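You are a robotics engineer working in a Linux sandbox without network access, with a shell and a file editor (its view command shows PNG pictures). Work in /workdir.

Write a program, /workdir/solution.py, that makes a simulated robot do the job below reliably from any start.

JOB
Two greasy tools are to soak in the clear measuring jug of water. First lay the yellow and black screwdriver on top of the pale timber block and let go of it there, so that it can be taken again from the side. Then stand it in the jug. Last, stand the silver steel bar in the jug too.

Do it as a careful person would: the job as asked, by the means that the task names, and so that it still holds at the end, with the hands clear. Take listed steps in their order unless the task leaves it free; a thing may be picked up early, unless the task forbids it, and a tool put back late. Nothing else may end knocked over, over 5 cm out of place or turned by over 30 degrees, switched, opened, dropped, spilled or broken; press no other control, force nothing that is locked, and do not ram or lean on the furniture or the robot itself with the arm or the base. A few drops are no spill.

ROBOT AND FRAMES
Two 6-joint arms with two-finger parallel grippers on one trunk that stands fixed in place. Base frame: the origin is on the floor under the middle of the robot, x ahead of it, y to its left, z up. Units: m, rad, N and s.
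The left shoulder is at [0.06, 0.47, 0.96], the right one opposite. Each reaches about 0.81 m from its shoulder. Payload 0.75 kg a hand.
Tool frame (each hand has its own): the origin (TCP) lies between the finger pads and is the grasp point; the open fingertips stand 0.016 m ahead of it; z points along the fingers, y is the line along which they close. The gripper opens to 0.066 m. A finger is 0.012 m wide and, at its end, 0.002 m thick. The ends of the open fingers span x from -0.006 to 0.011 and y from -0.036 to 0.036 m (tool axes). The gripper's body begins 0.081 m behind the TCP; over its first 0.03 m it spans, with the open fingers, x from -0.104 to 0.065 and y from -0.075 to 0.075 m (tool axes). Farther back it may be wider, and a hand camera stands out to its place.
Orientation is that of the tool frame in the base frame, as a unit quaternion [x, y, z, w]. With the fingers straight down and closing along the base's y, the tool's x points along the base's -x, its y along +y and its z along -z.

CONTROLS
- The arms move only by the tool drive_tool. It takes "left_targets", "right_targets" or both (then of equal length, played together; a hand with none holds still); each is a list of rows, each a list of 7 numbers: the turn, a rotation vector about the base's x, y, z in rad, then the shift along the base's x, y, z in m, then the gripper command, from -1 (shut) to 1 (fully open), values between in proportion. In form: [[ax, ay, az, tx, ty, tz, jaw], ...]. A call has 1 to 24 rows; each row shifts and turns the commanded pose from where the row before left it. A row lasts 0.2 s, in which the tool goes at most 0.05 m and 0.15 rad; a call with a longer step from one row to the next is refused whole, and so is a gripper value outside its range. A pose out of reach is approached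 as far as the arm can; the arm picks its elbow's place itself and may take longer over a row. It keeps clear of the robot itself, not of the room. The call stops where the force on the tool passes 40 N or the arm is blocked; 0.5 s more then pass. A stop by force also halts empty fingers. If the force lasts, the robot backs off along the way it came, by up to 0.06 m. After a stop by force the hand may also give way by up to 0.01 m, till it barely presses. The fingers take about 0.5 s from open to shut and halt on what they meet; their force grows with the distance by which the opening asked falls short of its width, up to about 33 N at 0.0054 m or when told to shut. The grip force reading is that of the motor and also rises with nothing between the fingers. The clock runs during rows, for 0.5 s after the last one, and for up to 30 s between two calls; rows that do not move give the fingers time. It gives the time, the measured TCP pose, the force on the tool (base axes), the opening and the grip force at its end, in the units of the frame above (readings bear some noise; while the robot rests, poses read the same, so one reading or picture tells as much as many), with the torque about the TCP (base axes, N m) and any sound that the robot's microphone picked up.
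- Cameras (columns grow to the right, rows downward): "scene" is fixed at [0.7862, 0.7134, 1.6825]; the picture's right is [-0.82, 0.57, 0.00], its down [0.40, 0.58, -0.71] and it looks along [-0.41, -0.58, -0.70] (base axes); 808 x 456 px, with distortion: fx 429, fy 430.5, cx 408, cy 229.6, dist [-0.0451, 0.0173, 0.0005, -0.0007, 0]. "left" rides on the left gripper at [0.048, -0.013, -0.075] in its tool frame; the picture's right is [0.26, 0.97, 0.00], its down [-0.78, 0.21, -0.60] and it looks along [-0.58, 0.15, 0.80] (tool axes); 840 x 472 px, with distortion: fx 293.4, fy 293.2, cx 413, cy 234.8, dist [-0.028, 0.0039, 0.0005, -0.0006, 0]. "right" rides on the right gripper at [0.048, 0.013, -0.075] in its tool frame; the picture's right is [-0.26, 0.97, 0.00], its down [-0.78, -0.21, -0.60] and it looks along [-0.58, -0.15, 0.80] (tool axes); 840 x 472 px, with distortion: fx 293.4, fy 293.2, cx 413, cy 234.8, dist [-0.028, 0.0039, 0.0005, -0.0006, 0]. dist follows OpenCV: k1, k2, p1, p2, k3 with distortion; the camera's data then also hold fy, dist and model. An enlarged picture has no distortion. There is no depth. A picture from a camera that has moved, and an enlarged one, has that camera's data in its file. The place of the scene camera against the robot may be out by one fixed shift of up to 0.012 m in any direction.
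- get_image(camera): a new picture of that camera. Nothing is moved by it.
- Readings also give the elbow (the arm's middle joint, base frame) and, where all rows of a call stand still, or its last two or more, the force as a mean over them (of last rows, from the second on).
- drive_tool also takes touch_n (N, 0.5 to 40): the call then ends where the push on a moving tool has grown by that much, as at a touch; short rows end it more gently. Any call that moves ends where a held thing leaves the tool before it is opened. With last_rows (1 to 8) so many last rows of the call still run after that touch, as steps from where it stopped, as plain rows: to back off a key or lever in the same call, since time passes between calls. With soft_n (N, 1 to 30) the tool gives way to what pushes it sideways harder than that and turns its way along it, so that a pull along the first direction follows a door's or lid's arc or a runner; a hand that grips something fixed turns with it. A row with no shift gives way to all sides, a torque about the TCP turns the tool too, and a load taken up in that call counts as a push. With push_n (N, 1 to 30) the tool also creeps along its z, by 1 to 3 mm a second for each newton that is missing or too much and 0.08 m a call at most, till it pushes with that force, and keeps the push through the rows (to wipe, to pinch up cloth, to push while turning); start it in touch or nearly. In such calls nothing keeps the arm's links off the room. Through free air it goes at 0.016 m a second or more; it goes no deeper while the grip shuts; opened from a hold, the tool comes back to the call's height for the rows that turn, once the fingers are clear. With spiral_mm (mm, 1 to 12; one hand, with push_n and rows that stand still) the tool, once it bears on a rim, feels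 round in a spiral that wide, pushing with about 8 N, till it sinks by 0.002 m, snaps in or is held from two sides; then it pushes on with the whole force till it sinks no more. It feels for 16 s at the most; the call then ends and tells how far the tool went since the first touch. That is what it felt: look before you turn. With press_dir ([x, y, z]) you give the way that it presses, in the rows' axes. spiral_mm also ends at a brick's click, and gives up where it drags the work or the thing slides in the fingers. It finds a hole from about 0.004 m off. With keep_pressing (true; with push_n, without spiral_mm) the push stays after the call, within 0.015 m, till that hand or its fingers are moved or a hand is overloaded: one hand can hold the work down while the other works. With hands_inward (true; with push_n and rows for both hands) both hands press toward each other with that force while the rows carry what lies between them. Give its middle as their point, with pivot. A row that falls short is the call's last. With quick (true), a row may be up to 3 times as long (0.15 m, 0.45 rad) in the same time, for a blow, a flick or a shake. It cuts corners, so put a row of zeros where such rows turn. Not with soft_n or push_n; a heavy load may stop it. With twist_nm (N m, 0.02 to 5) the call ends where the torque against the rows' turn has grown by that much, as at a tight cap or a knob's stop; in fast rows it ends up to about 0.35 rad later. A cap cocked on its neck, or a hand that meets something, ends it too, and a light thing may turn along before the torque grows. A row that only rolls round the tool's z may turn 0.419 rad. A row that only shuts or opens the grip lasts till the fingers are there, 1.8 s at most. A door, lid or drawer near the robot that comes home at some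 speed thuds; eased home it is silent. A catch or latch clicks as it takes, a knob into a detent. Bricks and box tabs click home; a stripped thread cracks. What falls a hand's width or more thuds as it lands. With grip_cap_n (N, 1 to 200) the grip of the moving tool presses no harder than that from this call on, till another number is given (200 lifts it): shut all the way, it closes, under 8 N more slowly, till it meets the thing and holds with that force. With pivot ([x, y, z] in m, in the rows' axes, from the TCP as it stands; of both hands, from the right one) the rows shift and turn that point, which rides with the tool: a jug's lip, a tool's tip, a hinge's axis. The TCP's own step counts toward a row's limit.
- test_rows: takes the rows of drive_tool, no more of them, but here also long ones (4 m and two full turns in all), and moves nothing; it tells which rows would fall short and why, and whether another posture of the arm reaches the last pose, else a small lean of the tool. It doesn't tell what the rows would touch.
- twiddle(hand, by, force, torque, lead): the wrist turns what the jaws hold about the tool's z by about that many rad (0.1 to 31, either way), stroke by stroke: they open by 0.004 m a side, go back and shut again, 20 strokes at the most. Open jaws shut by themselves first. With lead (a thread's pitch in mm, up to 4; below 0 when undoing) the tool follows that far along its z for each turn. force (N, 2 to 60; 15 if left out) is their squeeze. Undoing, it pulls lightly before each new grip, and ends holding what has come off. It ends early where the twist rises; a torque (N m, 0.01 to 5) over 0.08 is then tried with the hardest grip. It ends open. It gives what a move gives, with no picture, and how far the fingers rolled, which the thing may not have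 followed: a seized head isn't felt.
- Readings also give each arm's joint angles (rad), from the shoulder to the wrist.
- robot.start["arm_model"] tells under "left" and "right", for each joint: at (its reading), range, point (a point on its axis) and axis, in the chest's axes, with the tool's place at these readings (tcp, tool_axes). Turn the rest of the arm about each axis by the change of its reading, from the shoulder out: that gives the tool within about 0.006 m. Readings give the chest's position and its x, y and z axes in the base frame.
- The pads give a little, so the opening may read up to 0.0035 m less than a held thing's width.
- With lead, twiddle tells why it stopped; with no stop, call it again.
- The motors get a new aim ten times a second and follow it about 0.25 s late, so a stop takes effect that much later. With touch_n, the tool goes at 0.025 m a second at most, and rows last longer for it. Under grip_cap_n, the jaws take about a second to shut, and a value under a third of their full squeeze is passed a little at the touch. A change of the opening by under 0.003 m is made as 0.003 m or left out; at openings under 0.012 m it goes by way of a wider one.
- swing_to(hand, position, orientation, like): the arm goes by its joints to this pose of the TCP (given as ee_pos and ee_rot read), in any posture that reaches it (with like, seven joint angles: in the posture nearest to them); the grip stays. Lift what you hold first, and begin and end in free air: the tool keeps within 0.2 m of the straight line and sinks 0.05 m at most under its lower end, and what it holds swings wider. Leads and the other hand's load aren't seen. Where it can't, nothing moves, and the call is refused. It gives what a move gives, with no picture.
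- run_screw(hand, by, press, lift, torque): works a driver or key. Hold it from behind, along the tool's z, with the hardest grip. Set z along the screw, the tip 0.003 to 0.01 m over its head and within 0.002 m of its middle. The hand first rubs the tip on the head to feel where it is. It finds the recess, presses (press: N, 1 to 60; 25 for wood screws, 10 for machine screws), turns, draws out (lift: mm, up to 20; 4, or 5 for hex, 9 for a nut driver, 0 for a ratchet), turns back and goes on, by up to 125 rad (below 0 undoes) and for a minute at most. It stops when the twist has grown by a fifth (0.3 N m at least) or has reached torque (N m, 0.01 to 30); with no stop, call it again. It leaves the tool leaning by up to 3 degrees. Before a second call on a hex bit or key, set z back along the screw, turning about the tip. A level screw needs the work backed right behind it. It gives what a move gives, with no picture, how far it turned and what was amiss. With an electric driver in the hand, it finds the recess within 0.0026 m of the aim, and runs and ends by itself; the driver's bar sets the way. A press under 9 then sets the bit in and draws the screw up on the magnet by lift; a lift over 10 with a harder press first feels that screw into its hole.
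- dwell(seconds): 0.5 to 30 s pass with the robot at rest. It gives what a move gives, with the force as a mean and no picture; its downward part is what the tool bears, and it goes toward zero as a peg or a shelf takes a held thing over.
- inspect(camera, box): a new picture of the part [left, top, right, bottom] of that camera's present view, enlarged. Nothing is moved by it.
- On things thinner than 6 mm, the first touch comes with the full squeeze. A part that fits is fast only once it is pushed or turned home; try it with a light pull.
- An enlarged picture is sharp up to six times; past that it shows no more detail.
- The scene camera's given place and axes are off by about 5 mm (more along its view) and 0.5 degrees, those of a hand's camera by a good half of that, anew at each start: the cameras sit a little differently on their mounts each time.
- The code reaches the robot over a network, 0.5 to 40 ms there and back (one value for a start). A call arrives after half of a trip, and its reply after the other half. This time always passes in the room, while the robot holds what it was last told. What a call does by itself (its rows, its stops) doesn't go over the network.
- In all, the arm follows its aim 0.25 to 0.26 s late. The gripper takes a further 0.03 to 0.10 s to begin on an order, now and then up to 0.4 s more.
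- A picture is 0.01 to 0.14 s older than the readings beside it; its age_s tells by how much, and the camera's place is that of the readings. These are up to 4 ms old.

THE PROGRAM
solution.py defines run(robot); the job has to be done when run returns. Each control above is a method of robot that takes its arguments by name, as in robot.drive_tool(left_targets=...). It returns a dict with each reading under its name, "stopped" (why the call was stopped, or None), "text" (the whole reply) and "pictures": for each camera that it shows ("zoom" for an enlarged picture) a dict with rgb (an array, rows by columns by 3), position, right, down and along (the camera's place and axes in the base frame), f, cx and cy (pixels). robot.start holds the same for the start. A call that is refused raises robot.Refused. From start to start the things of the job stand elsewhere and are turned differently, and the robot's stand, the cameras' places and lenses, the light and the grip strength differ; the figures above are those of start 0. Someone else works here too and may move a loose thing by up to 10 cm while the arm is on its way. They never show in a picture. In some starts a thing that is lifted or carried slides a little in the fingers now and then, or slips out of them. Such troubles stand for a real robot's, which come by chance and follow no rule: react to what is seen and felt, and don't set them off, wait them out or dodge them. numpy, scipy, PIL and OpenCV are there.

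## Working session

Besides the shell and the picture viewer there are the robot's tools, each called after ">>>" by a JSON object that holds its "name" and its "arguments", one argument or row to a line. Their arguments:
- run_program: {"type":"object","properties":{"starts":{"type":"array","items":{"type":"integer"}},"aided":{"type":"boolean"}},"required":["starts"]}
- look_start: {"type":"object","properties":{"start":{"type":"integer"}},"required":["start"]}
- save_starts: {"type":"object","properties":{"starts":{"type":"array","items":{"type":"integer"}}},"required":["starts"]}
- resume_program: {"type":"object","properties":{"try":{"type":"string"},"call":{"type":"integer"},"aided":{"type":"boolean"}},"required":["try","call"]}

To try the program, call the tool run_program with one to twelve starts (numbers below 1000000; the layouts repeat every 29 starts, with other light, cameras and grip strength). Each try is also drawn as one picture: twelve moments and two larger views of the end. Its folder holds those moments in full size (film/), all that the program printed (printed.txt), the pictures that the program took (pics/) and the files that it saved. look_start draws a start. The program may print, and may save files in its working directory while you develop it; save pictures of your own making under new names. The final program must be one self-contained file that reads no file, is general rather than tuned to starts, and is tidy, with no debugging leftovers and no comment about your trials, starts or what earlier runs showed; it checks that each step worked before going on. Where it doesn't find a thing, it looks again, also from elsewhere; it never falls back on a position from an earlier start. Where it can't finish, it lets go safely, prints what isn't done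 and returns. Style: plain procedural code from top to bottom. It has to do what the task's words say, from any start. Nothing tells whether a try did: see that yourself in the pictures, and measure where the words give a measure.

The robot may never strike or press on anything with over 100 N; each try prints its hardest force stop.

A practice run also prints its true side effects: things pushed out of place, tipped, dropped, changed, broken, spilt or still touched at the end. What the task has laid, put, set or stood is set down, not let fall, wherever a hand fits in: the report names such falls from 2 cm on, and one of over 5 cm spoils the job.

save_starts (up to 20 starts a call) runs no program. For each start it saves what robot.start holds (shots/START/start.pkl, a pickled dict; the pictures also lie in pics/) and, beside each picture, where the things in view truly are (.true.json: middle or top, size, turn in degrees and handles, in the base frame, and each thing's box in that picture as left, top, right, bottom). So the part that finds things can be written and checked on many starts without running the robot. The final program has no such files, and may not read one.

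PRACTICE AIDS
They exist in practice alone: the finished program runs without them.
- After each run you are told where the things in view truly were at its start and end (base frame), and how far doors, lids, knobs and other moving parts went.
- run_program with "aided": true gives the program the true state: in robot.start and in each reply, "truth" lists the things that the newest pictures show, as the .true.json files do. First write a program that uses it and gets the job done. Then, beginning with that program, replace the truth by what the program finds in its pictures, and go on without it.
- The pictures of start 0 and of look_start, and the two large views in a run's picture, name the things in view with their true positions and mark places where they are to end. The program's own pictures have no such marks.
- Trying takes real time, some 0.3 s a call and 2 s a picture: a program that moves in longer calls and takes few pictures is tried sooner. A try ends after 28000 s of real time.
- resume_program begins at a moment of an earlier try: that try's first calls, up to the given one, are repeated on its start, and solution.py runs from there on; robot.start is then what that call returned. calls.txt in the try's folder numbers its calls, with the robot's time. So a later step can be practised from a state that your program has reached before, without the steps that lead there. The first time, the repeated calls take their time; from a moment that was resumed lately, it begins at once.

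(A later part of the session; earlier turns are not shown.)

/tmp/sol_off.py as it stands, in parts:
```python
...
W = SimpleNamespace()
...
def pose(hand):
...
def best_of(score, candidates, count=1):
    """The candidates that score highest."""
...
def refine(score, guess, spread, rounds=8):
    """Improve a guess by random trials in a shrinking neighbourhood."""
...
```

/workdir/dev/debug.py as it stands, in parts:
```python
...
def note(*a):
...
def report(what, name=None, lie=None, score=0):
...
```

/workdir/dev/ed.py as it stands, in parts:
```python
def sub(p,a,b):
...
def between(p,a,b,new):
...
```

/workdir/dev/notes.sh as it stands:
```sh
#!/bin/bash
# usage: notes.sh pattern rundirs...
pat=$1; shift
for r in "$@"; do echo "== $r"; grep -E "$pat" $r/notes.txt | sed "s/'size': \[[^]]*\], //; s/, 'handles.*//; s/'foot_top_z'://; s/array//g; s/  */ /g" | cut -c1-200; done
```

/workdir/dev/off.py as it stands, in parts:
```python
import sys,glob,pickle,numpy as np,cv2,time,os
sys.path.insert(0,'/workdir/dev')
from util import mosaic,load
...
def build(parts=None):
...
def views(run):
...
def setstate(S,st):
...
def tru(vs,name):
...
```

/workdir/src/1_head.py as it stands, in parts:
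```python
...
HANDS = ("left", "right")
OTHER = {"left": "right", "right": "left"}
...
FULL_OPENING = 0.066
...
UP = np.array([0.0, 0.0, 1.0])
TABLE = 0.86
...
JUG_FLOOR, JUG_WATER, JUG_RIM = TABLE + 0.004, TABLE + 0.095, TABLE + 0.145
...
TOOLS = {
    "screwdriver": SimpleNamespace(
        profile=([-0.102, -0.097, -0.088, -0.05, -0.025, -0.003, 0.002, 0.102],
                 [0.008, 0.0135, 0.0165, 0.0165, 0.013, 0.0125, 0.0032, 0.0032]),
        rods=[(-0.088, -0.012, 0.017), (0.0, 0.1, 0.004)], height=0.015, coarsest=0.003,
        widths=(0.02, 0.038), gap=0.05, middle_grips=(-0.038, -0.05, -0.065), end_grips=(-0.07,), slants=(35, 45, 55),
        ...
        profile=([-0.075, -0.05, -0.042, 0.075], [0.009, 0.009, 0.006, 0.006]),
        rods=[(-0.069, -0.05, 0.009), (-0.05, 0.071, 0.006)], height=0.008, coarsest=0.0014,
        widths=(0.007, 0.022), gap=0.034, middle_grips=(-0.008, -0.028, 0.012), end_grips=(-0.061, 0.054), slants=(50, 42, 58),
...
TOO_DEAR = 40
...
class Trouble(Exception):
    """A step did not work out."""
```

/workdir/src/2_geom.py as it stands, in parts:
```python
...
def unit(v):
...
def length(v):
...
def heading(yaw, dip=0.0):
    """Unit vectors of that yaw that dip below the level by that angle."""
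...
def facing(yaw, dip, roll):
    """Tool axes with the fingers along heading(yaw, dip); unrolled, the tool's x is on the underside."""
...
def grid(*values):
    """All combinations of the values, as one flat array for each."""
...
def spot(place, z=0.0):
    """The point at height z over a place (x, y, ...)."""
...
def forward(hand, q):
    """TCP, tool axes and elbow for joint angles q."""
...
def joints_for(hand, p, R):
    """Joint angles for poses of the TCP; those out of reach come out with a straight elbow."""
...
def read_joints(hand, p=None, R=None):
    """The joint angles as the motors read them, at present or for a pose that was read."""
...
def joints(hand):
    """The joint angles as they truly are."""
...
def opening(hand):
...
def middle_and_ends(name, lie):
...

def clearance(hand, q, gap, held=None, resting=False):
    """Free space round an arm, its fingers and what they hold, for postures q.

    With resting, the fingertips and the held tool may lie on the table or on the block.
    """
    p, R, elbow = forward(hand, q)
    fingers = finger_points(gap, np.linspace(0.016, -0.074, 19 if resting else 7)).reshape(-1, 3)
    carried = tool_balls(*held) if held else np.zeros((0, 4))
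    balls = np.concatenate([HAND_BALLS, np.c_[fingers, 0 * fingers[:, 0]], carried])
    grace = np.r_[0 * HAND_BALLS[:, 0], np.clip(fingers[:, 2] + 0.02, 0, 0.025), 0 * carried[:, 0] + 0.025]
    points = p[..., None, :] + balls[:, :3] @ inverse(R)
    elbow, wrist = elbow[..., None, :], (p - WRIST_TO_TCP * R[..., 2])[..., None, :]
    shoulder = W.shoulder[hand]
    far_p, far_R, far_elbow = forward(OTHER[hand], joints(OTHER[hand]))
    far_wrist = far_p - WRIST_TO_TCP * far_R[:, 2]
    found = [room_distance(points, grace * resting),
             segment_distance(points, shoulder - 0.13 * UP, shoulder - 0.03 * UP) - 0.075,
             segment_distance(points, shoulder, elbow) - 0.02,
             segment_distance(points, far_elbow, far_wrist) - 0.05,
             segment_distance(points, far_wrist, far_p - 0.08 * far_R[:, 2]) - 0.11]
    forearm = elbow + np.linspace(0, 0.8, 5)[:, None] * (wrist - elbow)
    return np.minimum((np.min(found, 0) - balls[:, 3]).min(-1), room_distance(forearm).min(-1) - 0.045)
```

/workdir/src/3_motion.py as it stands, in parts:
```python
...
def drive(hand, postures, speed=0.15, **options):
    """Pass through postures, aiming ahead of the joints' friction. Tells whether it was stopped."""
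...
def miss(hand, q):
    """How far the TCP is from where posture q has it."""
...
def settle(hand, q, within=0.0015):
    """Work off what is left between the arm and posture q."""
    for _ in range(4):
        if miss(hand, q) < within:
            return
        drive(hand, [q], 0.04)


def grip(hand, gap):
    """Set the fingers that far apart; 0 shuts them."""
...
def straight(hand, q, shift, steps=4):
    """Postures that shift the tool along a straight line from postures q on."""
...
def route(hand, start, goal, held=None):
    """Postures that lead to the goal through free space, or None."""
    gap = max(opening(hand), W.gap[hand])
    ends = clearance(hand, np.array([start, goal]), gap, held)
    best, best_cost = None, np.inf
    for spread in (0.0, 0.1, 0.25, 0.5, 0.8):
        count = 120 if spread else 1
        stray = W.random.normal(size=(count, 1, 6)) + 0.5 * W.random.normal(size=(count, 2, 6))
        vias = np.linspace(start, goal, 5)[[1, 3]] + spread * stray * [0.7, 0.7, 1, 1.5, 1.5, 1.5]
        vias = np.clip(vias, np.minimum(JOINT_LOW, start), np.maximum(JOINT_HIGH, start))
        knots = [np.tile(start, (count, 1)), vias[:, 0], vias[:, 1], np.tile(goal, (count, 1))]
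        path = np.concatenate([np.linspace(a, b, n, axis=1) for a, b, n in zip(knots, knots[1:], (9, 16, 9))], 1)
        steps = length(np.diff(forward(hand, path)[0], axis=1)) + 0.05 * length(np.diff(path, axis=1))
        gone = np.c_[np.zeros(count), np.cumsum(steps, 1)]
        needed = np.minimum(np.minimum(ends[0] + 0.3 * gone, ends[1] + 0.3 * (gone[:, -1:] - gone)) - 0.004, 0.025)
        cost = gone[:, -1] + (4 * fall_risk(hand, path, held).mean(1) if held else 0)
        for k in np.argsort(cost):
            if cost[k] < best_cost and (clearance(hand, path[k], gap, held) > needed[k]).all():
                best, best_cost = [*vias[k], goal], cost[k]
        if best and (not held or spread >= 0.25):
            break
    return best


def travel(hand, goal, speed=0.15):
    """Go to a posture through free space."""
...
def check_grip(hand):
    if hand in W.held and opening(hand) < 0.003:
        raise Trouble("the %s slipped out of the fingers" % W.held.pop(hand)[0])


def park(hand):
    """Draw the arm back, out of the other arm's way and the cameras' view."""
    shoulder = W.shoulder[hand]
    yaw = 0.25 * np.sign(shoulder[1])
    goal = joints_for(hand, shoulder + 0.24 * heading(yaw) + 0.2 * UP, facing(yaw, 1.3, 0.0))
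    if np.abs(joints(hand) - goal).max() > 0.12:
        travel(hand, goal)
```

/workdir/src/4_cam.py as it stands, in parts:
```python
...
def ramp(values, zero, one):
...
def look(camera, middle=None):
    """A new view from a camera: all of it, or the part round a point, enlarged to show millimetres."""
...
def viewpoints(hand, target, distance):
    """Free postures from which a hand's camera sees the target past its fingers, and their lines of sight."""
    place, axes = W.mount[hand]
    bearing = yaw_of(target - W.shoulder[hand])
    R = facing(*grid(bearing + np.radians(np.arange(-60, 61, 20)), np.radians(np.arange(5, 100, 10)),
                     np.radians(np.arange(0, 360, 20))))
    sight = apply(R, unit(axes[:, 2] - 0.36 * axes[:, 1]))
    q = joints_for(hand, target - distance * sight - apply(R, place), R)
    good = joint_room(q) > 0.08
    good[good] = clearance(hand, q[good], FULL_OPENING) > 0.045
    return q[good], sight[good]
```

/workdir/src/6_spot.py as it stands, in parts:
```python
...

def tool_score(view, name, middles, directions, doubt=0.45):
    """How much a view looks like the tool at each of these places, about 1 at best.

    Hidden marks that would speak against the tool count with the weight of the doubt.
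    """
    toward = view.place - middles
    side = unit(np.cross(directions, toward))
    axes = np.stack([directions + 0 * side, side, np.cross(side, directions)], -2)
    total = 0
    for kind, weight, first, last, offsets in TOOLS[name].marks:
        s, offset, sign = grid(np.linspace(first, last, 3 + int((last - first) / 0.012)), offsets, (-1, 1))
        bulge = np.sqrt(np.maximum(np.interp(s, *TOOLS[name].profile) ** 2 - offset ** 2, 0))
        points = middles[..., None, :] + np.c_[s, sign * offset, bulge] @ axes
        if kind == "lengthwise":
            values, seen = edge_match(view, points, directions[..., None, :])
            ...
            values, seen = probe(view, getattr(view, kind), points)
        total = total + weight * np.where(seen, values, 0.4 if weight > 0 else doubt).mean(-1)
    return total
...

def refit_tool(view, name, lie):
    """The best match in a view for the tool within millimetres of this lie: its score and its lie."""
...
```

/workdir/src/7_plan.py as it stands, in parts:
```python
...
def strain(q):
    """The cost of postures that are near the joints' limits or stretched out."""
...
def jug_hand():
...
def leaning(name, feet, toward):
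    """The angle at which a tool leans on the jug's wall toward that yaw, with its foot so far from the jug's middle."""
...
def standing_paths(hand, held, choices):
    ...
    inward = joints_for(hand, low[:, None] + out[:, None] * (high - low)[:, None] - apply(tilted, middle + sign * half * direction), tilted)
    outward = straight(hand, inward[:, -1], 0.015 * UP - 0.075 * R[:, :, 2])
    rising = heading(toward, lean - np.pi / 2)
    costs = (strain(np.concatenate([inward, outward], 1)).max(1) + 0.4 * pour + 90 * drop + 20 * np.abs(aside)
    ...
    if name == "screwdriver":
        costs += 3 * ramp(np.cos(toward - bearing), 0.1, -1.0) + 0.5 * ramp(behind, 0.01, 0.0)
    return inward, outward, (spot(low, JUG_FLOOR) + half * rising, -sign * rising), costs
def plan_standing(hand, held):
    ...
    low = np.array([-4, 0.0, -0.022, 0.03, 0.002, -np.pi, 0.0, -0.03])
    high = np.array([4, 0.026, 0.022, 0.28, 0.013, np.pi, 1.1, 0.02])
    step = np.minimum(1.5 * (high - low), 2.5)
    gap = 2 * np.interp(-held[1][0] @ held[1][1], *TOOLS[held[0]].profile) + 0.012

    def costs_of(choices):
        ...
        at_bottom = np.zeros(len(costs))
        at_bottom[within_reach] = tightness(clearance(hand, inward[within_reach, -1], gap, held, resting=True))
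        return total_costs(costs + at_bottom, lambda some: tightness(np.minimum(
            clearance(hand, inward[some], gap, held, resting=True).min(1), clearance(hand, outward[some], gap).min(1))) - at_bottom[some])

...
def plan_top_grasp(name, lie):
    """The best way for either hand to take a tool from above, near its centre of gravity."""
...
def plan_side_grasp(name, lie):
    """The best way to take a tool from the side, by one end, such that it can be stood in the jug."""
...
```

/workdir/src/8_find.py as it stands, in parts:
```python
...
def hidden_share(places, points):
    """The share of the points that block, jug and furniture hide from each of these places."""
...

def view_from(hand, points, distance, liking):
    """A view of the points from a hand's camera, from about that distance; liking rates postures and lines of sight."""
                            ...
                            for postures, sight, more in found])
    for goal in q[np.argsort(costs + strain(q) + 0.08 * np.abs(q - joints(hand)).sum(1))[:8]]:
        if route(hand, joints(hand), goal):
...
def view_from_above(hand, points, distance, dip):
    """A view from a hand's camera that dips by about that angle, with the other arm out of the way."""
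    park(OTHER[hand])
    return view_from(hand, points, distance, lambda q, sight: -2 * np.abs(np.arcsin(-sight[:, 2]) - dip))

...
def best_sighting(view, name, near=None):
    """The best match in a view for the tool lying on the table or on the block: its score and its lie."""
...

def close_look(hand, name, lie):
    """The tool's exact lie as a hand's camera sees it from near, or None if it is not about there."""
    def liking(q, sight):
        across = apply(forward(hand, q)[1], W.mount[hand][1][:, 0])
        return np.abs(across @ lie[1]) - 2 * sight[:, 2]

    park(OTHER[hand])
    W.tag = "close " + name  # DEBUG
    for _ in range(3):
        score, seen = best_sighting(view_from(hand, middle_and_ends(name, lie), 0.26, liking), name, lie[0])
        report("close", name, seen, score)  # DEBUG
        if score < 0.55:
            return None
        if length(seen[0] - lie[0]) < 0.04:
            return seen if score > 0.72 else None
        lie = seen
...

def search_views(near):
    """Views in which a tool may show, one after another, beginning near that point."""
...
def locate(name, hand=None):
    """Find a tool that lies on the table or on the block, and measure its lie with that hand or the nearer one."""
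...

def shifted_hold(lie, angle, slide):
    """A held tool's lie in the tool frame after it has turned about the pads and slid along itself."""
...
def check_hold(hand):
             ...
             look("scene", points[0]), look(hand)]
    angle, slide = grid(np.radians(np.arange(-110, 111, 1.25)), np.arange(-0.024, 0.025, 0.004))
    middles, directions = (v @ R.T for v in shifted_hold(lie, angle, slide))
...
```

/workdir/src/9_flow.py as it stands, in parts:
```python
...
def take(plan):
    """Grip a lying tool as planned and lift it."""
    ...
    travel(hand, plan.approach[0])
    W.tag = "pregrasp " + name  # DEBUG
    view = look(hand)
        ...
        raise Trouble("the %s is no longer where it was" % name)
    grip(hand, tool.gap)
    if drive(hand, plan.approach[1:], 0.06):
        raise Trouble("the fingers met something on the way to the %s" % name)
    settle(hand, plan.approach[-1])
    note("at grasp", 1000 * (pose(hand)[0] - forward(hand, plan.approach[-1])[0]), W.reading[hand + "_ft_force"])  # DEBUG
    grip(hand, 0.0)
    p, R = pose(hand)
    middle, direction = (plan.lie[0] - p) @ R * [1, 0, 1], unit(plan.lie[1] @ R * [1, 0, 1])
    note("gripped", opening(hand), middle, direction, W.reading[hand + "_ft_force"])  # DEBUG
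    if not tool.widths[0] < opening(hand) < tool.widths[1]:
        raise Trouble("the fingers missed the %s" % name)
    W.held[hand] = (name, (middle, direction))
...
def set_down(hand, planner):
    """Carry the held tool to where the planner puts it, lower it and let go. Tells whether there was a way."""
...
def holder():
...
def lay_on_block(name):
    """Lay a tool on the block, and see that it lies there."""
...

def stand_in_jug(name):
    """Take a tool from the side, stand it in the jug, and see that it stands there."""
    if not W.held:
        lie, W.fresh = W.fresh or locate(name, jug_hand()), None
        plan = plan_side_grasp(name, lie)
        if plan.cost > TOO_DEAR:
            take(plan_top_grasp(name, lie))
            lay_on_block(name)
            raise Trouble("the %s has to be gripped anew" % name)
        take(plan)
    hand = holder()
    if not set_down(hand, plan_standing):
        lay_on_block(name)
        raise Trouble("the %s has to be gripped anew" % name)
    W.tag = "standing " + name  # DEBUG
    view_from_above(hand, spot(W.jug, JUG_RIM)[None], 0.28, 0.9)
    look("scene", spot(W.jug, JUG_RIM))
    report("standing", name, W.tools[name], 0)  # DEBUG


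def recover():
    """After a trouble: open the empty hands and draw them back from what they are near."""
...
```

View /workdir/pics/a.png

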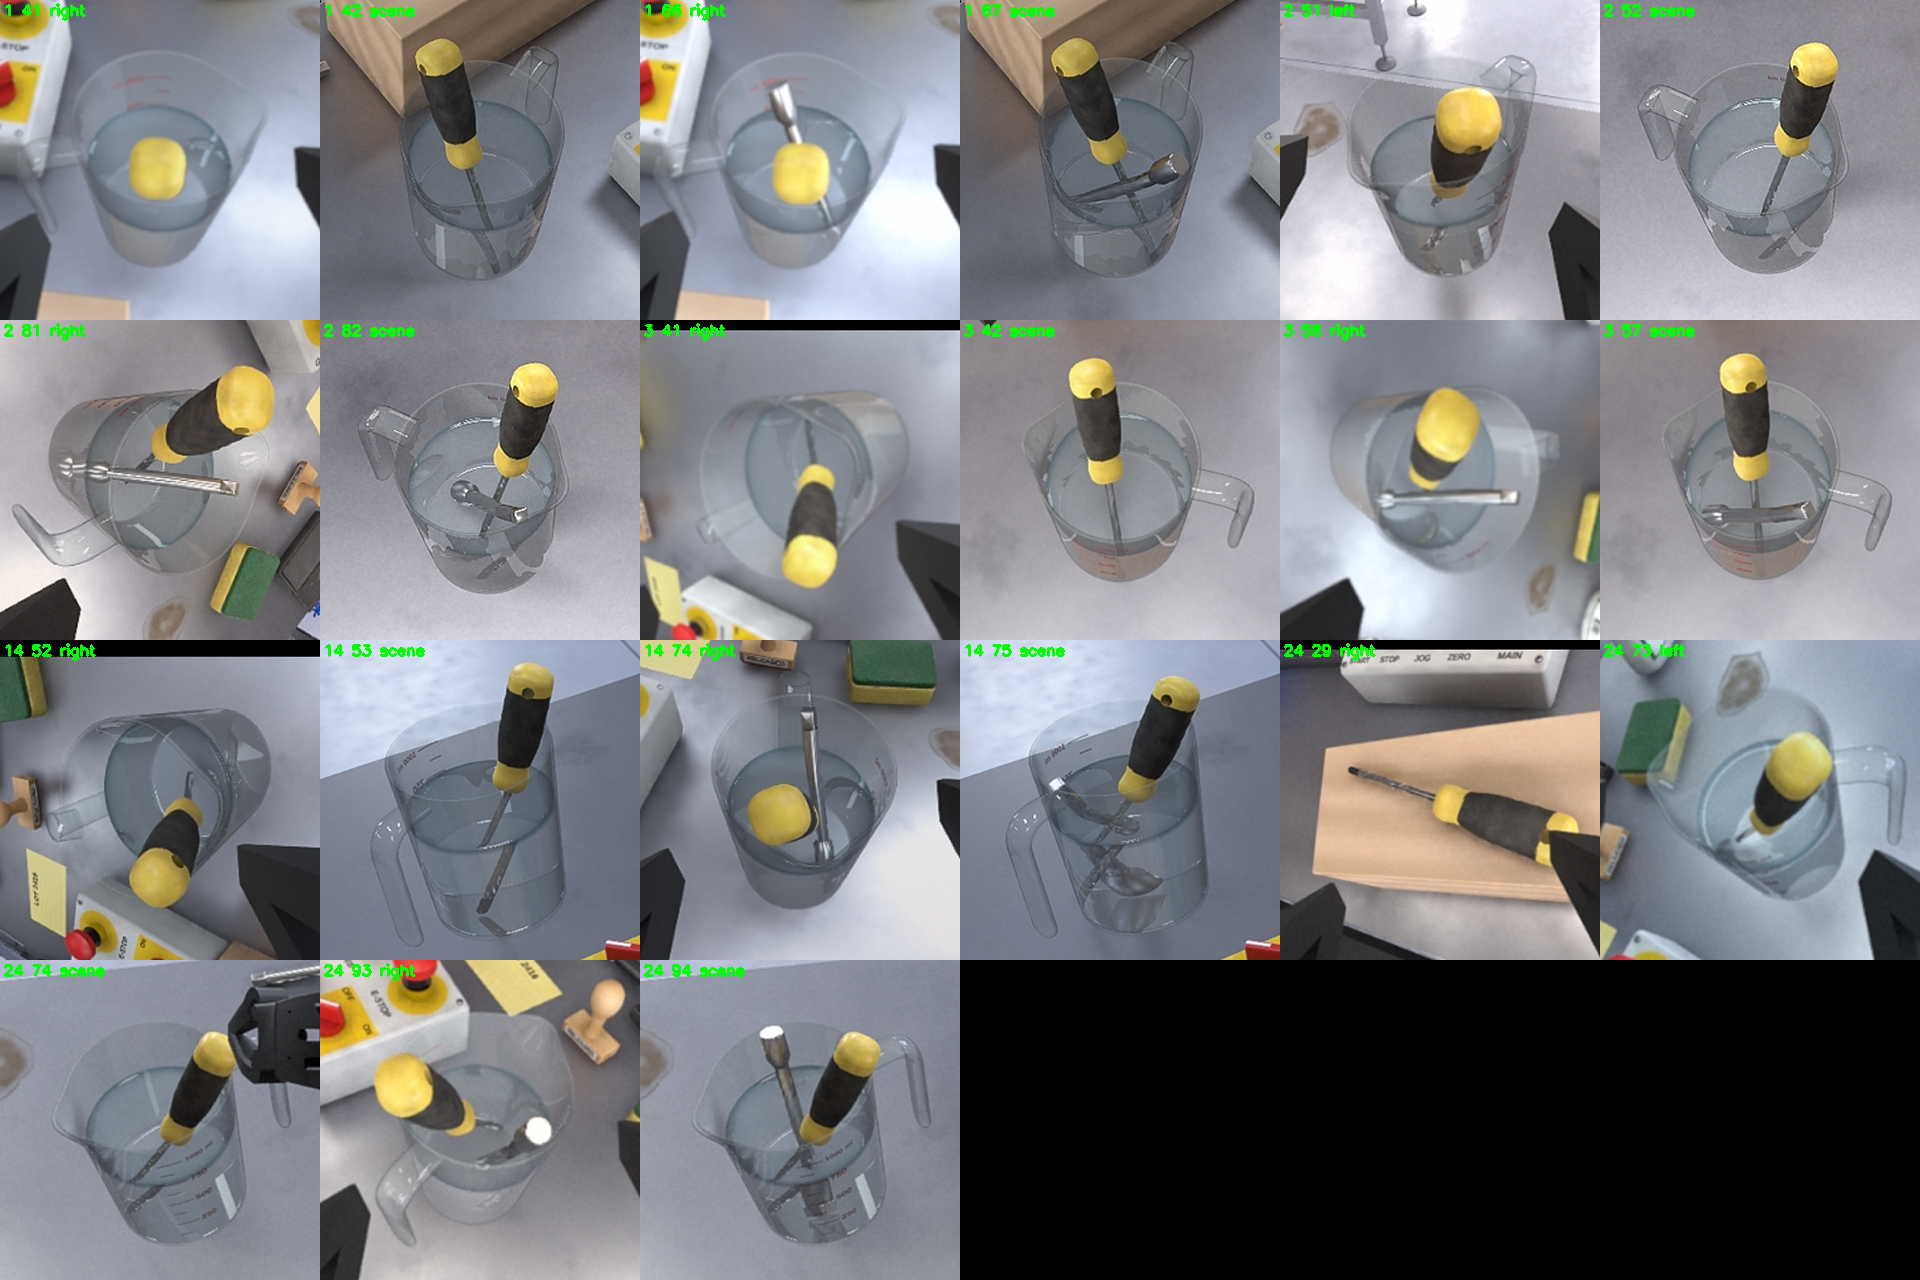

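```bash
cd /workdir && cat > dev/t_slide.py <<'EOF'
from off import *
S=build(); W=S.W
for run in sys.argv[1:]:
  run=os.path.basename(run); vs=views(run); o=run[9:]+':'
  sh=None
  for v in vs:
    if v.tag=='search' and sh is None: sh=np.r_[v.state['block'][:2]-tru(vs,'timber')['centre'][:2],0]
    if v.tag.startswith('pregrasp') and v.camera!='scene': o+='\n   '+v.tag[9:12]
    if v.camera=='scene' and v.state['held'] and v.tag[:4] in('hold','rele'):
        setstate(S,v.state); hand=next(iter(W.held)); name,lie=W.held[hand]; p,R=S.pose(hand); t=tru([v],'extension' if name=='bar' else name)
        if t:
            c=(np.array(t['centre'])+sh-p)@R-S.PAD; m=lie[0]-S.PAD
            o+=' | %s true %.0fmm %.0f° y%.0f (bel %.0f %.0f°)'%(v.tag[0],1000*np.hypot(c[0],c[2]),np.degrees(np.arctan2(c[0],c[2])),1000*c[1],1000*np.hypot(m[0],m[2]),np.degrees(np.arctan2(m[0],m[2])))
  print(o)
EOF
cd dev; python t_slide.py ../runs/013_*; cd ..; dev/notes.sh 'at grasp|at release|shift' runs/013_* | cut -c1-100; grep -h travel runs/013_*/notes.txt | awk '{print $5}' | sort -n | awk '{a[NR]=$1} END{print a[int(NR/2)],a[int(NR*.9)],a[NR]}'
```

```text
1:
   scr | h true 37mm 83° y-1 (bel 38 83°) | h true 39mm 82° y-1 (bel 38 83°) | r true 38mm 81° y-1 (bel 38 83°)
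   scr | h true 76mm -41° y-2 (bel 72 -41°) | h true 76mm -42° y-1 (bel 72 -41°) | r true 77mm -44° y-1 (bel 72 -41°)
   bar | h true 71mm -41° y2 (bel 68 -42°) | h true 69mm -62° y-0 (bel 68 -42°) | h true 69mm -57° y-1 (bel 68 -60°) | h true 69mm -57° y1 (bel 72 -55°) | r true 70mm -57° y1 (bel 72 -55°)
14:
   scr | h true 38mm -86° y-1 (bel 38 -86°) | h true 39mm -86° y0 (bel 38 -86°) | r true 38mm -87° y1 (bel 38 -86°)
   scr
   scr | h true 76mm 31° y0 (bel 74 32°)
   scr | h true 79mm 37° y-2 (bel 78 36°) | h true 81mm 34° y-5 (bel 78 36°) | r true 80mm 37° y-4 (bel 78 36°)
   bar | h true 70mm -33° y0 (bel 68 -49°)
   bar | h true 60mm -49° y-0 (bel 64 -48°) | h true 63mm -49° y3 (bel 64 -48°) | r true 63mm -49° y2 (bel 64 -48°)
2:
   scr | h true 39mm -84° y-1 (bel 39 -84°) | h true 39mm -84° y0 (bel 39 -84°) | h true 39mm -83° y0 (bel 39 -79°) | r true 39mm -83° y1 (bel 39 -79°)
   scr | h true 73mm -52° y-0 (bel 71 -52°) | h true 74mm -50° y1 (bel 71 -52°) | h true 74mm -53° y1 (bel 71 -46°) | r true 75mm -56° y-1 (bel 71 -46°)
   bar | h true 64mm 31° y-1 (bel 62 46°) | h true 66mm 29° y2 (bel 62 31°) | h true 65mm 28° y3 (bel 66 26°) | h true 66mm 29° y2 (bel 81 29°) | h true 66mm 32° y0 (bel 70 28°) | r true 66mm 32° y-0 (bel 70 28°)
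24:
   scr | h true 42mm -65° y1 (bel 43 -64°) | h true 43mm -63° y2 (bel 43 -64°) | r true 43mm -63° y1 (bel 43 -64°)
   scr | h true 36mm -85° y0 (bel 38 -85°) | h true 36mm -86° y0 (bel 38 -75°) | r true 36mm -81° y-0 (bel 38 -75°)
   scr | h true 76mm 53° y-0 (bel 72 53°) | h true 78mm 54° y1 (bel 72 53°) | r true 78mm 55° y1 (bel 72 53°)
   bar | h true 74mm -45° y1 (bel 68 -43°) | h true 74mm -46° y-0 (bel 76 -43°) | h true 74mm -45° y-1 (bel 88 -47°) | r true 74mm -45° y-0 (bel 88 -47°)
26:
   scr
   scr | h true 39mm 85° y-1 (bel 40 83°) | h true 38mm 85° y-3 (bel 36 77°) | r true 38mm 84° y-3 (bel 36 77°)
   scr | h true 77mm 34° y-1 (bel 74 34°) | h true 76mm 33° y1 (bel 74 34°) | r true 75mm 32° y2 (bel 74 34°)
   bar | h true 12mm 37° y-1 (bel 13 37°) | h true 12mm 38° y-0 (bel 13 37°) | h true 14mm 48° y-2 (bel 13 37°) | r true 14mm 48° y-2 (bel 13 37°)
   bar | h true 72mm 45° y-1 (bel 68 44°) | h true 72mm 42° y3 (bel 68 44°) | h true 72mm 42° y3 (bel 76 42°) | r true 70mm 42° y3 (bel 76 42°)
3:
   scr | h true 69mm 70° y-0 (bel 68 69°) | h true 68mm 69° y0 (bel 68 69°) | r true 69mm 68° y1 (bel 68 69°)
   scr | h true 75mm 43° y-2 (bel 72 43°) | h true 77mm 43° y-3 (bel 72 43°) | r true 77mm 44° y-3 (bel 72 43°)
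   bar | h true 59mm 48° y-1 (bel 62 47°) | h true 63mm 48° y-1 (bel 62 47°) | r true 64mm 48° y0 (bel 62 47°)
== runs/013_start1
 65.7 shift [-5.17 0.467 0. ] jug error [1.486 1.401] 0.007896665118039436
 81.7 at grasp [ 0.327 -0.071 1.347] [2.0, 0.7, 5.7]
 122.6 at release [ 0.54 -0.899 0.207] [16.1, -23.0, 6.5]
 150.0 at grasp [ 0.118 -0.165 1.38 ] [-8.2, -12.1, 0.6]
 190.3 at release [0.552 1.617 2.845] [8.4, 16.4, 16.3]
 224.6 at grasp [ 0.034 -0.53 0.808] [-8.1, -9.5, 5.6]
 330.0 at release [-0.661 2.763 10.504] [2.7, 11.0, 24.8]
== runs/013_start14
 64.5 shift [1.863 1.512 0. ] jug error [0.449 0.561] -0.35211024345883857
 79.1 at grasp [ 0.129 0.053 -1.049] [1.4, -1.4, 7.3]
 127.9 at release [-1.036 0.052 -1.289] [5.4, -7.3, 11.3]
 152.8 at grasp [ 0.565 -0.327 0.595] [-1.6, -9.4, 1.4]
 200.0 at grasp [ 0.34 2.155 13.226] [2.1, 25.1, 2.5]
 258.0 at grasp [-0.606 -1.851 4.416] [-0.1, -5.7, -0.5]
 305.2 at release [ 0.216 -0.247 1.114] [-11.2, -10.2, -3.4]
 338.4 at grasp [-2.449 -7.056 0.577] [2.0, 1.1, 4.7]
 385.0 at grasp [-1.086 -0.603 -0.377] [-2.9, 0.1, 4.8]
 437.1 at release [ 1.14 -0.635 5.669] [9.9, 3.9, -4.3]
== runs/013_start2
 66.3 shift [-1.265 0.537 0. ] jug error [ 0.887 -0.153] -1.0658948645309465
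 81.8 at grasp [ 0.484 -0.67 0.714] [1.7, 0.3, 7.2]
 136.6 at release [ 0.099 -1.626 -0.35 ] [4.2, -6.0, 12.5]
 164.6 at grasp [ 0.554 -0.074 1.085] [-0.9, -1.9, 6.8]
 233.0 at release [ 0.402 -0.02 0.537] [12.5, -11.5, 7.7]
 262.2 at grasp [-0.732 -1.035 -0.473] [8.2, 12.5, -4.9]
 361.7 at release [-0.072 0.707 -1.458] [-22.4, -14.3, -10.3]
== runs/013_start24
 66.6 shift [ 4.184 -6.82 0. ] jug error [-1.529 -1.477] -0.027024933426901043
 82.8 at grasp [-1.234 -0.589 0.155] [1.3, 1.2, 13.0]
 125.9 at release [-0.034 -1.442 0.7 ] [11.1, -21.9, 4.0]
 231.5 at grasp [ 0.272 -0.098 -1.045] [4.3, -9.2, -1.7]
 275.6 at release [ 1.078 -0.263 1.081] [-4.7, 6.3, 1.7]
 313.1 at grasp [ 0.329 0.261 -0.012] [1.1, 1.2, 6.2]
 349.9 at release [0.624 1.193 0.532] [-17.6, 20.8, -4.7]
 385.0 at grasp [-0.018 0.319 0.064] [-10.7, -7.6, 3.5]
 445.9 at release [ 1.418 -0.518 0.99 ] [-23.6, -10.5, -2.7]
== runs/013_start26
 65.9 shift [ 0.081 -0.661 0. ] jug error [-0.516 -2.531] -0.22927125406511095
 82.4 at grasp [ 1.281 0.286 -0.213] [-9.3, 0.3, 1.1]
 106.5 at grasp [0.952 0.404 0.058] [-3.6, 0.3, -8.7]
 147.7 at release [-0.945 -1.338 -0.211] [1.6, -2.1, 5.5]
 183.2 at grasp [-0.126 -0.864 -0.986] [-5.9, -20.3, 0.0]
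 223.0 at release [ 0.299 0.405 -1.406] [-14.8, -13.9, -5.6]
 246.7 at grasp [ 0.085 0.173 -0.659] [1.9, 1.1, 5.6]
 301.7 at release [ 0.545 -0.468 -0.583] [-1.4, -2.8, 2.4]
 331.5 at grasp [ 0.064 1.141 -0.109] [0.8, 4.4, 5.7]
 395.2 at release [ 0.213 0.184 -1.001] [0.5, 0.2, -8.6]
== runs/013_start3
 66.2 shift [ 3.885 -2.243 0. ] jug error [0.721 0.143] 2.1070456591576203
 83.2 at grasp [-0.512 0.342 -0.784] [2.3, 1.4, 8.4]
 129.7 at release [1.484 0.763 0.169] [-2.0, 0.0, 2.4]
 163.8 at grasp [ 1.094 -0.718 0.036] [-4.8, -14.0, -1.2]
 205.4 at release [0.815 1.568 3.253] [-15.7, -10.1, -1.5]
 239.2 at grasp [-0.5 0.529 -0.885] [11.3, 5.2, -6.2]
 291.1 at release [0.03 0.367 7.945] [0.7, 1.6, 18.4]
2.1 4.3 15.4
```

```bash
cd /workdir && cat > /tmp/e.py <<'EOF'
import sys; sys.path.insert(0,'/workdir/dev')
from ed import *
# other arm: parked for planning
sub('2_geom.py','''def clearance(hand, q, gap, held=None, resting=False):
    """Free space round an arm, its fingers and what they hold, for postures q.

    With resting, the fingertips and the held tool may lie on the table or on the block.
    """''','''def parked(hand):
    """The posture in which an arm is out of the other arm's way and of the cameras' view."""
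    yaw = 0.25 * np.sign(W.shoulder[hand][1])
    return joints_for(hand, W.shoulder[hand] + 0.24 * heading(yaw) + 0.2 * UP, facing(yaw, 1.3, 0.0))


def clearance(hand, q, gap, held=None, resting=False, other=parked):
    """Free space round an arm, its fingers and what they hold, for postures q.

    With resting, the fingertips and the held tool may lie on the table or on the block.
    The other arm counts as parked, or with other=joints as where it is now.
    """''')
sub('2_geom.py',"forward(OTHER[hand], joints(OTHER[hand]))","forward(OTHER[hand], other(OTHER[hand]))")
sub('3_motion.py',"np.array([start, goal]), gap, held)","np.array([start, goal]), gap, held, other=joints)")
sub('3_motion.py',"clearance(hand, path[k], gap, held)","clearance(hand, path[k], gap, held, other=joints)")
sub('4_cam.py',"clearance(hand, q[good], FULL_OPENING)","clearance(hand, q[good], FULL_OPENING, other=joints)")
sub('4_cam.py',"0.36 * axes[:, 1]","0.42 * axes[:, 1]")
between('3_motion.py','def park(hand)',None,'''def park(hand):
    if np.abs(joints(hand) - parked(hand)).max() > 0.12:
        travel(hand, parked(hand))
''')
sub('3_motion.py','''        if miss(hand, q) < within:
            return
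''','''        note("  settle", 1000 * (pose(hand)[0] - forward(hand, q)[0]).round(4), "dq", (1000 * (joints(hand) - q)).round(), "aim", (1000 * (read_joints(hand) - W.aim[hand])).round(), "way", W.way[hand], "trim", (1000 * W.trim[hand]).round().ravel())  # DEBUG
        if miss(hand, q) < within:
            return
''')
# view_from with framing
between('8_find.py','def view_from(','    for goal in q[','''def framing_cost(hand, q, points):
    """How far the points lie outside the part of the hand's picture that the fingers leave free."""
    p, R, _ = forward(hand, q)
    local = ((points - p[:, None]) @ R - W.mount[hand][0]) @ W.mount[hand][1]
    return ramp(np.abs(local[..., 1] / local[..., 2] + 0.48), 0.15, 0.45).max(-1)


def view_from(hand, points, distance, liking):
    """A view of the points from a hand's camera, from about that distance; liking rates postures and lines of sight."""
    found = [viewpoints(hand, points[0], distance + more) + (more,) for more in (0, 0.05, 0.1, 0.17, 0.25, 0.35, 0.5, 0.65)]
    q = np.concatenate([postures for postures, _, _ in found])
    costs = np.concatenate([6 * more + 5 * hidden_share(points[0] - (distance + more) * sight, points) - liking(postures, sight)
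                            for postures, sight, more in found])
    costs += 3 * framing_cost(hand, q, points) + strain(q) + 0.08 * np.abs(q - joints(hand)).sum(1)
''')
sub('8_find.py',"q[np.argsort(costs + strain(q) + 0.08 * np.abs(q - joints(hand)).sum(1))[:8]]","q[np.argsort(costs)[:8]]")
between('8_find.py','def close_look','def search_views','''def close_look(hand, name, lie):
    """The tool's exact lie as a hand's camera sees it from near, or None if it is not about there."""
    W.tag = "close " + name  # DEBUG
    for dip in (1.57, 1.57, 1.1):
        score, seen = best_sighting(view_from_above(hand, middle_and_ends(name, lie), 0.26, dip), name, lie[0])
        report("close", name, seen, score)  # DEBUG
        if score < 0.5:
            return None
        if score > 0.72 and length(seen[0] - lie[0]) < 0.04:
            return seen
        lie = seen
    return None


''')
between('8_find.py','    angle, slide = grid(np.radians(np.arange(-110','    park(OTHER[hand])\n    check_grip','''    turned = np.stack(grid(np.radians(np.arange(-111, 112, 1.5)), 0.0))
    slid = np.stack(grid(np.radians(np.arange(-30, 31, 2)), np.outer((-1, 1), np.arange(0.016, 0.1, 0.008))))
    angle, slide = np.c_[turned, slid]
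    middles, directions = (v @ R.T for v in shifted_hold(lie, angle, slide))
    scores = -0.15 * ramp(np.abs(angle), 0, 0.15) - 0.4 * (slide != 0)
    for view in views:
        toward = unit(view.place - p - middles)
        side = np.cross(directions, toward)
        aside, onward = grid(np.linspace(-0.006, 0.006, 9), (-0.004, 0, 0.004))
        part = np.max([tool_score(view, name, p + middles + a * unit(side) + b * directions, directions, 0.1) - 8 * abs(a)
                       for a, b in zip(aside * (0.4 if view.camera == hand else 1), onward)], 0)
        scores = scores + (part - 0.3) * ramp(length(side), 0.3, 0.6) * (0.5 + 0.7 * np.abs(toward @ R[:, 1]))
        note("  view", view.number, "best %.2f at %.0f %.0f; as was %.2f" % (part.max(), np.degrees(angle[part.argmax()]), 1000 * slide[part.argmax()], part[74]))  # DEBUG
    k = scores.argmax()
    report("hold %.0f %.0f" % (np.degrees(angle[k]), 1000 * slide[k]), name, (p + middles[k], directions[k]), scores[k])  # DEBUG
    moved = scores[k] > 0.1 and (abs(angle[k]) > 0.09 or slide[k] != 0)
    if moved:
        W.held[hand] = (name, shifted_hold(lie, angle[k], slide[k]))
''')
sub('8_find.py','def shifted_hold','''def stands_in_jug(name):
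    """Look whether the tool stands in the jug, and note how."""
    W.tag = "standing " + name  # DEBUG
    middle = spot(W.jug, JUG_RIM - 0.01)
    for hand in HANDS:
        park(hand)
    views = [look("scene", middle)]
    for dip in (1.2, 0.7):
        views.append(view_from_above("right", middle[None], 0.26, dip))
        score, lie = spot_standing(views, name)
        report("standing", name, lie, score)  # DEBUG
        if score > 0.3:
            W.tools[name] = lie
            return True
    return False


def shifted_hold''')
sub('6_spot.py','''def refit_tool''','''def standing_lie(name, values):
    """A tool's lie in the jug from its foot's place about the jug's middle, the yaw and angle of its lean, and which end is up."""
    rising = heading(values[..., 2], values[..., 3] - np.pi / 2)
    return spot(W.jug, JUG_FLOOR) + spot(values) + TOOLS[name].profile[0][-1] * rising, values[..., 4:] * rising


def spot_standing(views, name):
    """The best match for the tool leaning in the jug: its score and its lie."""
    def score(values):
        return np.mean([tool_score(view, name, *standing_lie(name, values), 0.1, JUG_WATER) for view in views], 0)

    feet = np.arange(-0.045, 0.046, 0.015)
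    values = np.stack(grid(feet, feet, np.arange(0, 2 * np.pi, 0.05), 0.0, TOOLS[name].ends_up), -1)
    values = values[length(values[:, :2]) < 0.048]
    values[:, 3] = leaning(name, spot(values), values[:, 2])
    matches = [refine(score, guess, np.array([0.003, 0.003, 0.04, 0.025, 0]), 5) for guess in best_of(score, values, 4)]
    best = best_of(score, np.array(matches))[0]
    return score(best), standing_lie(name, best)


def refit_tool''')
sub('6_spot.py',"doubt=0.45):","doubt=0.45, lowest=0.0):")
sub('6_spot.py',"count with the weight of the doubt.\n","count with the weight of the doubt.\n    Marks under the lowest height count as hidden.\n")
sub('6_spot.py',"np.where(seen, values, 0.4 if","np.where(seen & (points[..., 2] > lowest), values, 0.4 if")
sub('1_head.py',"height=0.015, coarsest=0.003,","height=0.015, coarsest=0.003, ends_up=(-1,),")
sub('1_head.py',"height=0.008, coarsest=0.0014,","height=0.008, coarsest=0.0014, ends_up=(-1, 1),")
# standing: follow the screwdriver to the rim
sub('7_plan.py','''    outward = straight(hand, inward[:, -1], 0.015 * UP - 0.075 * R[:, :, 2])
''','''    # The open fingers follow the screwdriver's handle till it rests on the rim, so as not to roll it as they leave.
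    follow = (name == "screwdriver") * (slack * (half + length(middle)) + 0.003)
    aside_path = straight(hand, inward[:, -1], follow[:, None] * heading(toward), 1)
    outward = np.concatenate([inward[:, -1:], aside_path, straight(hand, aside_path[:, 0], 0.015 * UP - 0.075 * R[:, :, 2])], 1)
''')
sub('7_plan.py',"+ 0.5 * ramp(behind, 0.01, 0.0)","+ ramp(behind, 0.035, 0.0)")
sub('7_plan.py',"high = np.array([4, 0.026,","high = np.array([4, 0.034,")
sub('7_plan.py','''    gap = 2 * np.interp(-held[1][0] @ held[1][1], *TOOLS[held[0]].profile) + 0.012
''','''    width = 2 * np.interp(-held[1][0] @ held[1][1], *TOOLS[held[0]].profile)
    gap = 1.4 * width + 0.006
''')
sub('7_plan.py',"inward[within_reach, -1], gap, held","inward[within_reach, -1], width, held")
sub('7_plan.py',"clearance(hand, inward[some], gap, held","clearance(hand, inward[some], width, held")
between('9_flow.py','    W.tag = "pregrasp "','    note("at grasp"','''    grip(hand, tool.gap)
    for postures in (plan.approach[1:3], plan.approach[3:]):
        W.tag = "pregrasp " + name  # DEBUG
        score, lie = refit_tool(look(hand), name, plan.lie)
        report("pregrasp", name, lie, score)  # DEBUG
        if score < 0.28:
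            raise Trouble("the %s is no longer where it was" % name)
        if drive(hand, postures, 0.05):
            raise Trouble("the fingers met something on the way to the %s" % name)
    settle(hand, plan.approach[-1], 0.002)
''')
between('9_flow.py','def stand_in_jug','def recover','''def stand_in_jug(name):
    """Take a tool from the side, stand it in the jug, and see that it stands there."""
    if not W.held:
        if length(W.last_seen[name][:2] - W.jug[:2]) < 0.1 and stands_in_jug(name):
            return
        lie, W.fresh = W.fresh or locate(name, jug_hand()), None
        plan = plan_side_grasp(name, lie)
        if plan.cost > TOO_DEAR:
            take(plan_top_grasp(name, lie))
            lay_on_block(name)
            raise Trouble("the %s has to be gripped anew" % name)
        take(plan)
    if not set_down(holder(), plan_standing):
        lay_on_block(name)
        raise Trouble("the %s has to be gripped anew" % name)
    if not stands_in_jug(name):
        raise Trouble("the %s is not to be seen in the jug" % name)


''')
sub('3_motion.py','''    if hand in W.held and opening(hand) < 0.003:
        raise Trouble("the %s slipped out of the fingers" % W.held.pop(hand)[0])''','''    if hand in W.held and opening(hand) < 0.003:
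        name = W.held.pop(hand)[0]
        W.last_seen[name] = spot(pose(hand)[0], TABLE)
        raise Trouble("the %s slipped out of the fingers" % name)''')
EOF
python /tmp/e.py && ./build.sh && dev/notes.sh 'set_down|places' runs/013_start26 runs/013_start1
```

```text
1579 solution.py
== runs/013_start26
 127.2 set_down screwdriver cost 0.5 (([0.335, 0.208, 0.995]), ([ 0.725, 0.688, -0. ]))
 144.7 places [0.332 0.209 0.589] [0.335 0.208 0.585] 0.8130412101745605 [ 0.533 -0.158 5.04 ] [ 0.533 -0.159 5.04 ]
 198.1 set_down screwdriver cost 0.8 (([ 0.523, -0.137, 0.96 ]), ([ 0.129, -0.308, -0.942]))
 217.6 places [0.332 0.209 0.591] [0.335 0.208 0.585] 0.9807640711466471 [ 0.533 -0.158 5.04 ] [ 0.533 -0.159 5.04 ]
 264.8 set_down bar cost inf (([0.335, 0.208, 0.988]), ([ 0.834, 0.552, -0. ]))
 279.9 set_down bar cost 0.6 (([ 0.39 , -0.14 , 0.868]), ([ 0.766, -0.643, -0. ]))
 297.8 places [0.333 0.21 0.589] [0.335 0.208 0.585] 0.9790165424346924 [ 0.533 -0.158 5.04 ] [ 0.533 -0.159 5.04 ]
 348.6 set_down bar cost 2.8 (([ 0.554, -0.171, 0.933]), ([-0.333, -0.215, -0.918]))
 370.9 places [0.332 0.209 0.585] [0.335 0.208 0.585] 0.9809725284576416 [ 0.533 -0.158 5.06 ] [ 0.533 -0.159 5.04 ]
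 370.9 set_down bar cost 2.4 (([ 0.55 , -0.175, 0.933]), ([-0.373, -0.158, -0.914]))
 388.8 places [0.332 0.21 0.587] [0.335 0.208 0.585] 0.9829049905141195 [ 0.533 -0.158 5.04 ] [ 0.533 -0.159 5.04 ]
== runs/013_start1
 101.1 set_down screwdriver cost 1.0 (([0.335, 0.08 , 0.995]), ([ 0.17 , 0.986, -0. ]))
 119.5 places [0.334 0.08 1.559] [0.335 0.08 1.575] 0.7285199165344238 [ 0.51 -0.058 1.92 ] [ 0.51 -0.058 1.92 ]
 164.7 set_down screwdriver cost 0.9 (([ 0.502, -0.035, 0.96 ]), ([ 0.118, -0.313, -0.942]))
 181.2 places [0.335 0.08 1.556] [0.335 0.08 1.575] 0.7619741757710775 [ 0.51 -0.058 1.94 ] [ 0.51 -0.058 1.92 ]
 245.0 set_down bar cost 2.8 (([ 0.531, -0.069, 0.933]), ([-0.317, -0.247, -0.916]))
 266.4 places [0.334 0.081 1.557] [0.335 0.08 1.575] 0.6622031529744467 [ 0.509 -0.058 1.94 ] [ 0.51 -0.058 1.92 ]
 266.4 set_down bar cost 3.1 (([ 0.535, -0.049, 0.934]), ([-0.102, -0.335, -0.937]))
 293.9 places [0.27 0.142 0.071] [0.335 0.08 1.575] 0.5014587640762329 [ 0.51 -0.058 1.96 ] [ 0.51 -0.058 1.92 ]
 293.9 set_down bar cost 2.8 (([ 0.527, -0.076, 0.933]), ([-0.367, -0.093, -0.926]))
 319.6 places [0.334 0.081 1.565] [0.335 0.08 1.575] 0.6573547919591268 [ 0.509 -0.058 1.96 ] [ 0.51 -0.058 1.92 ]
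```

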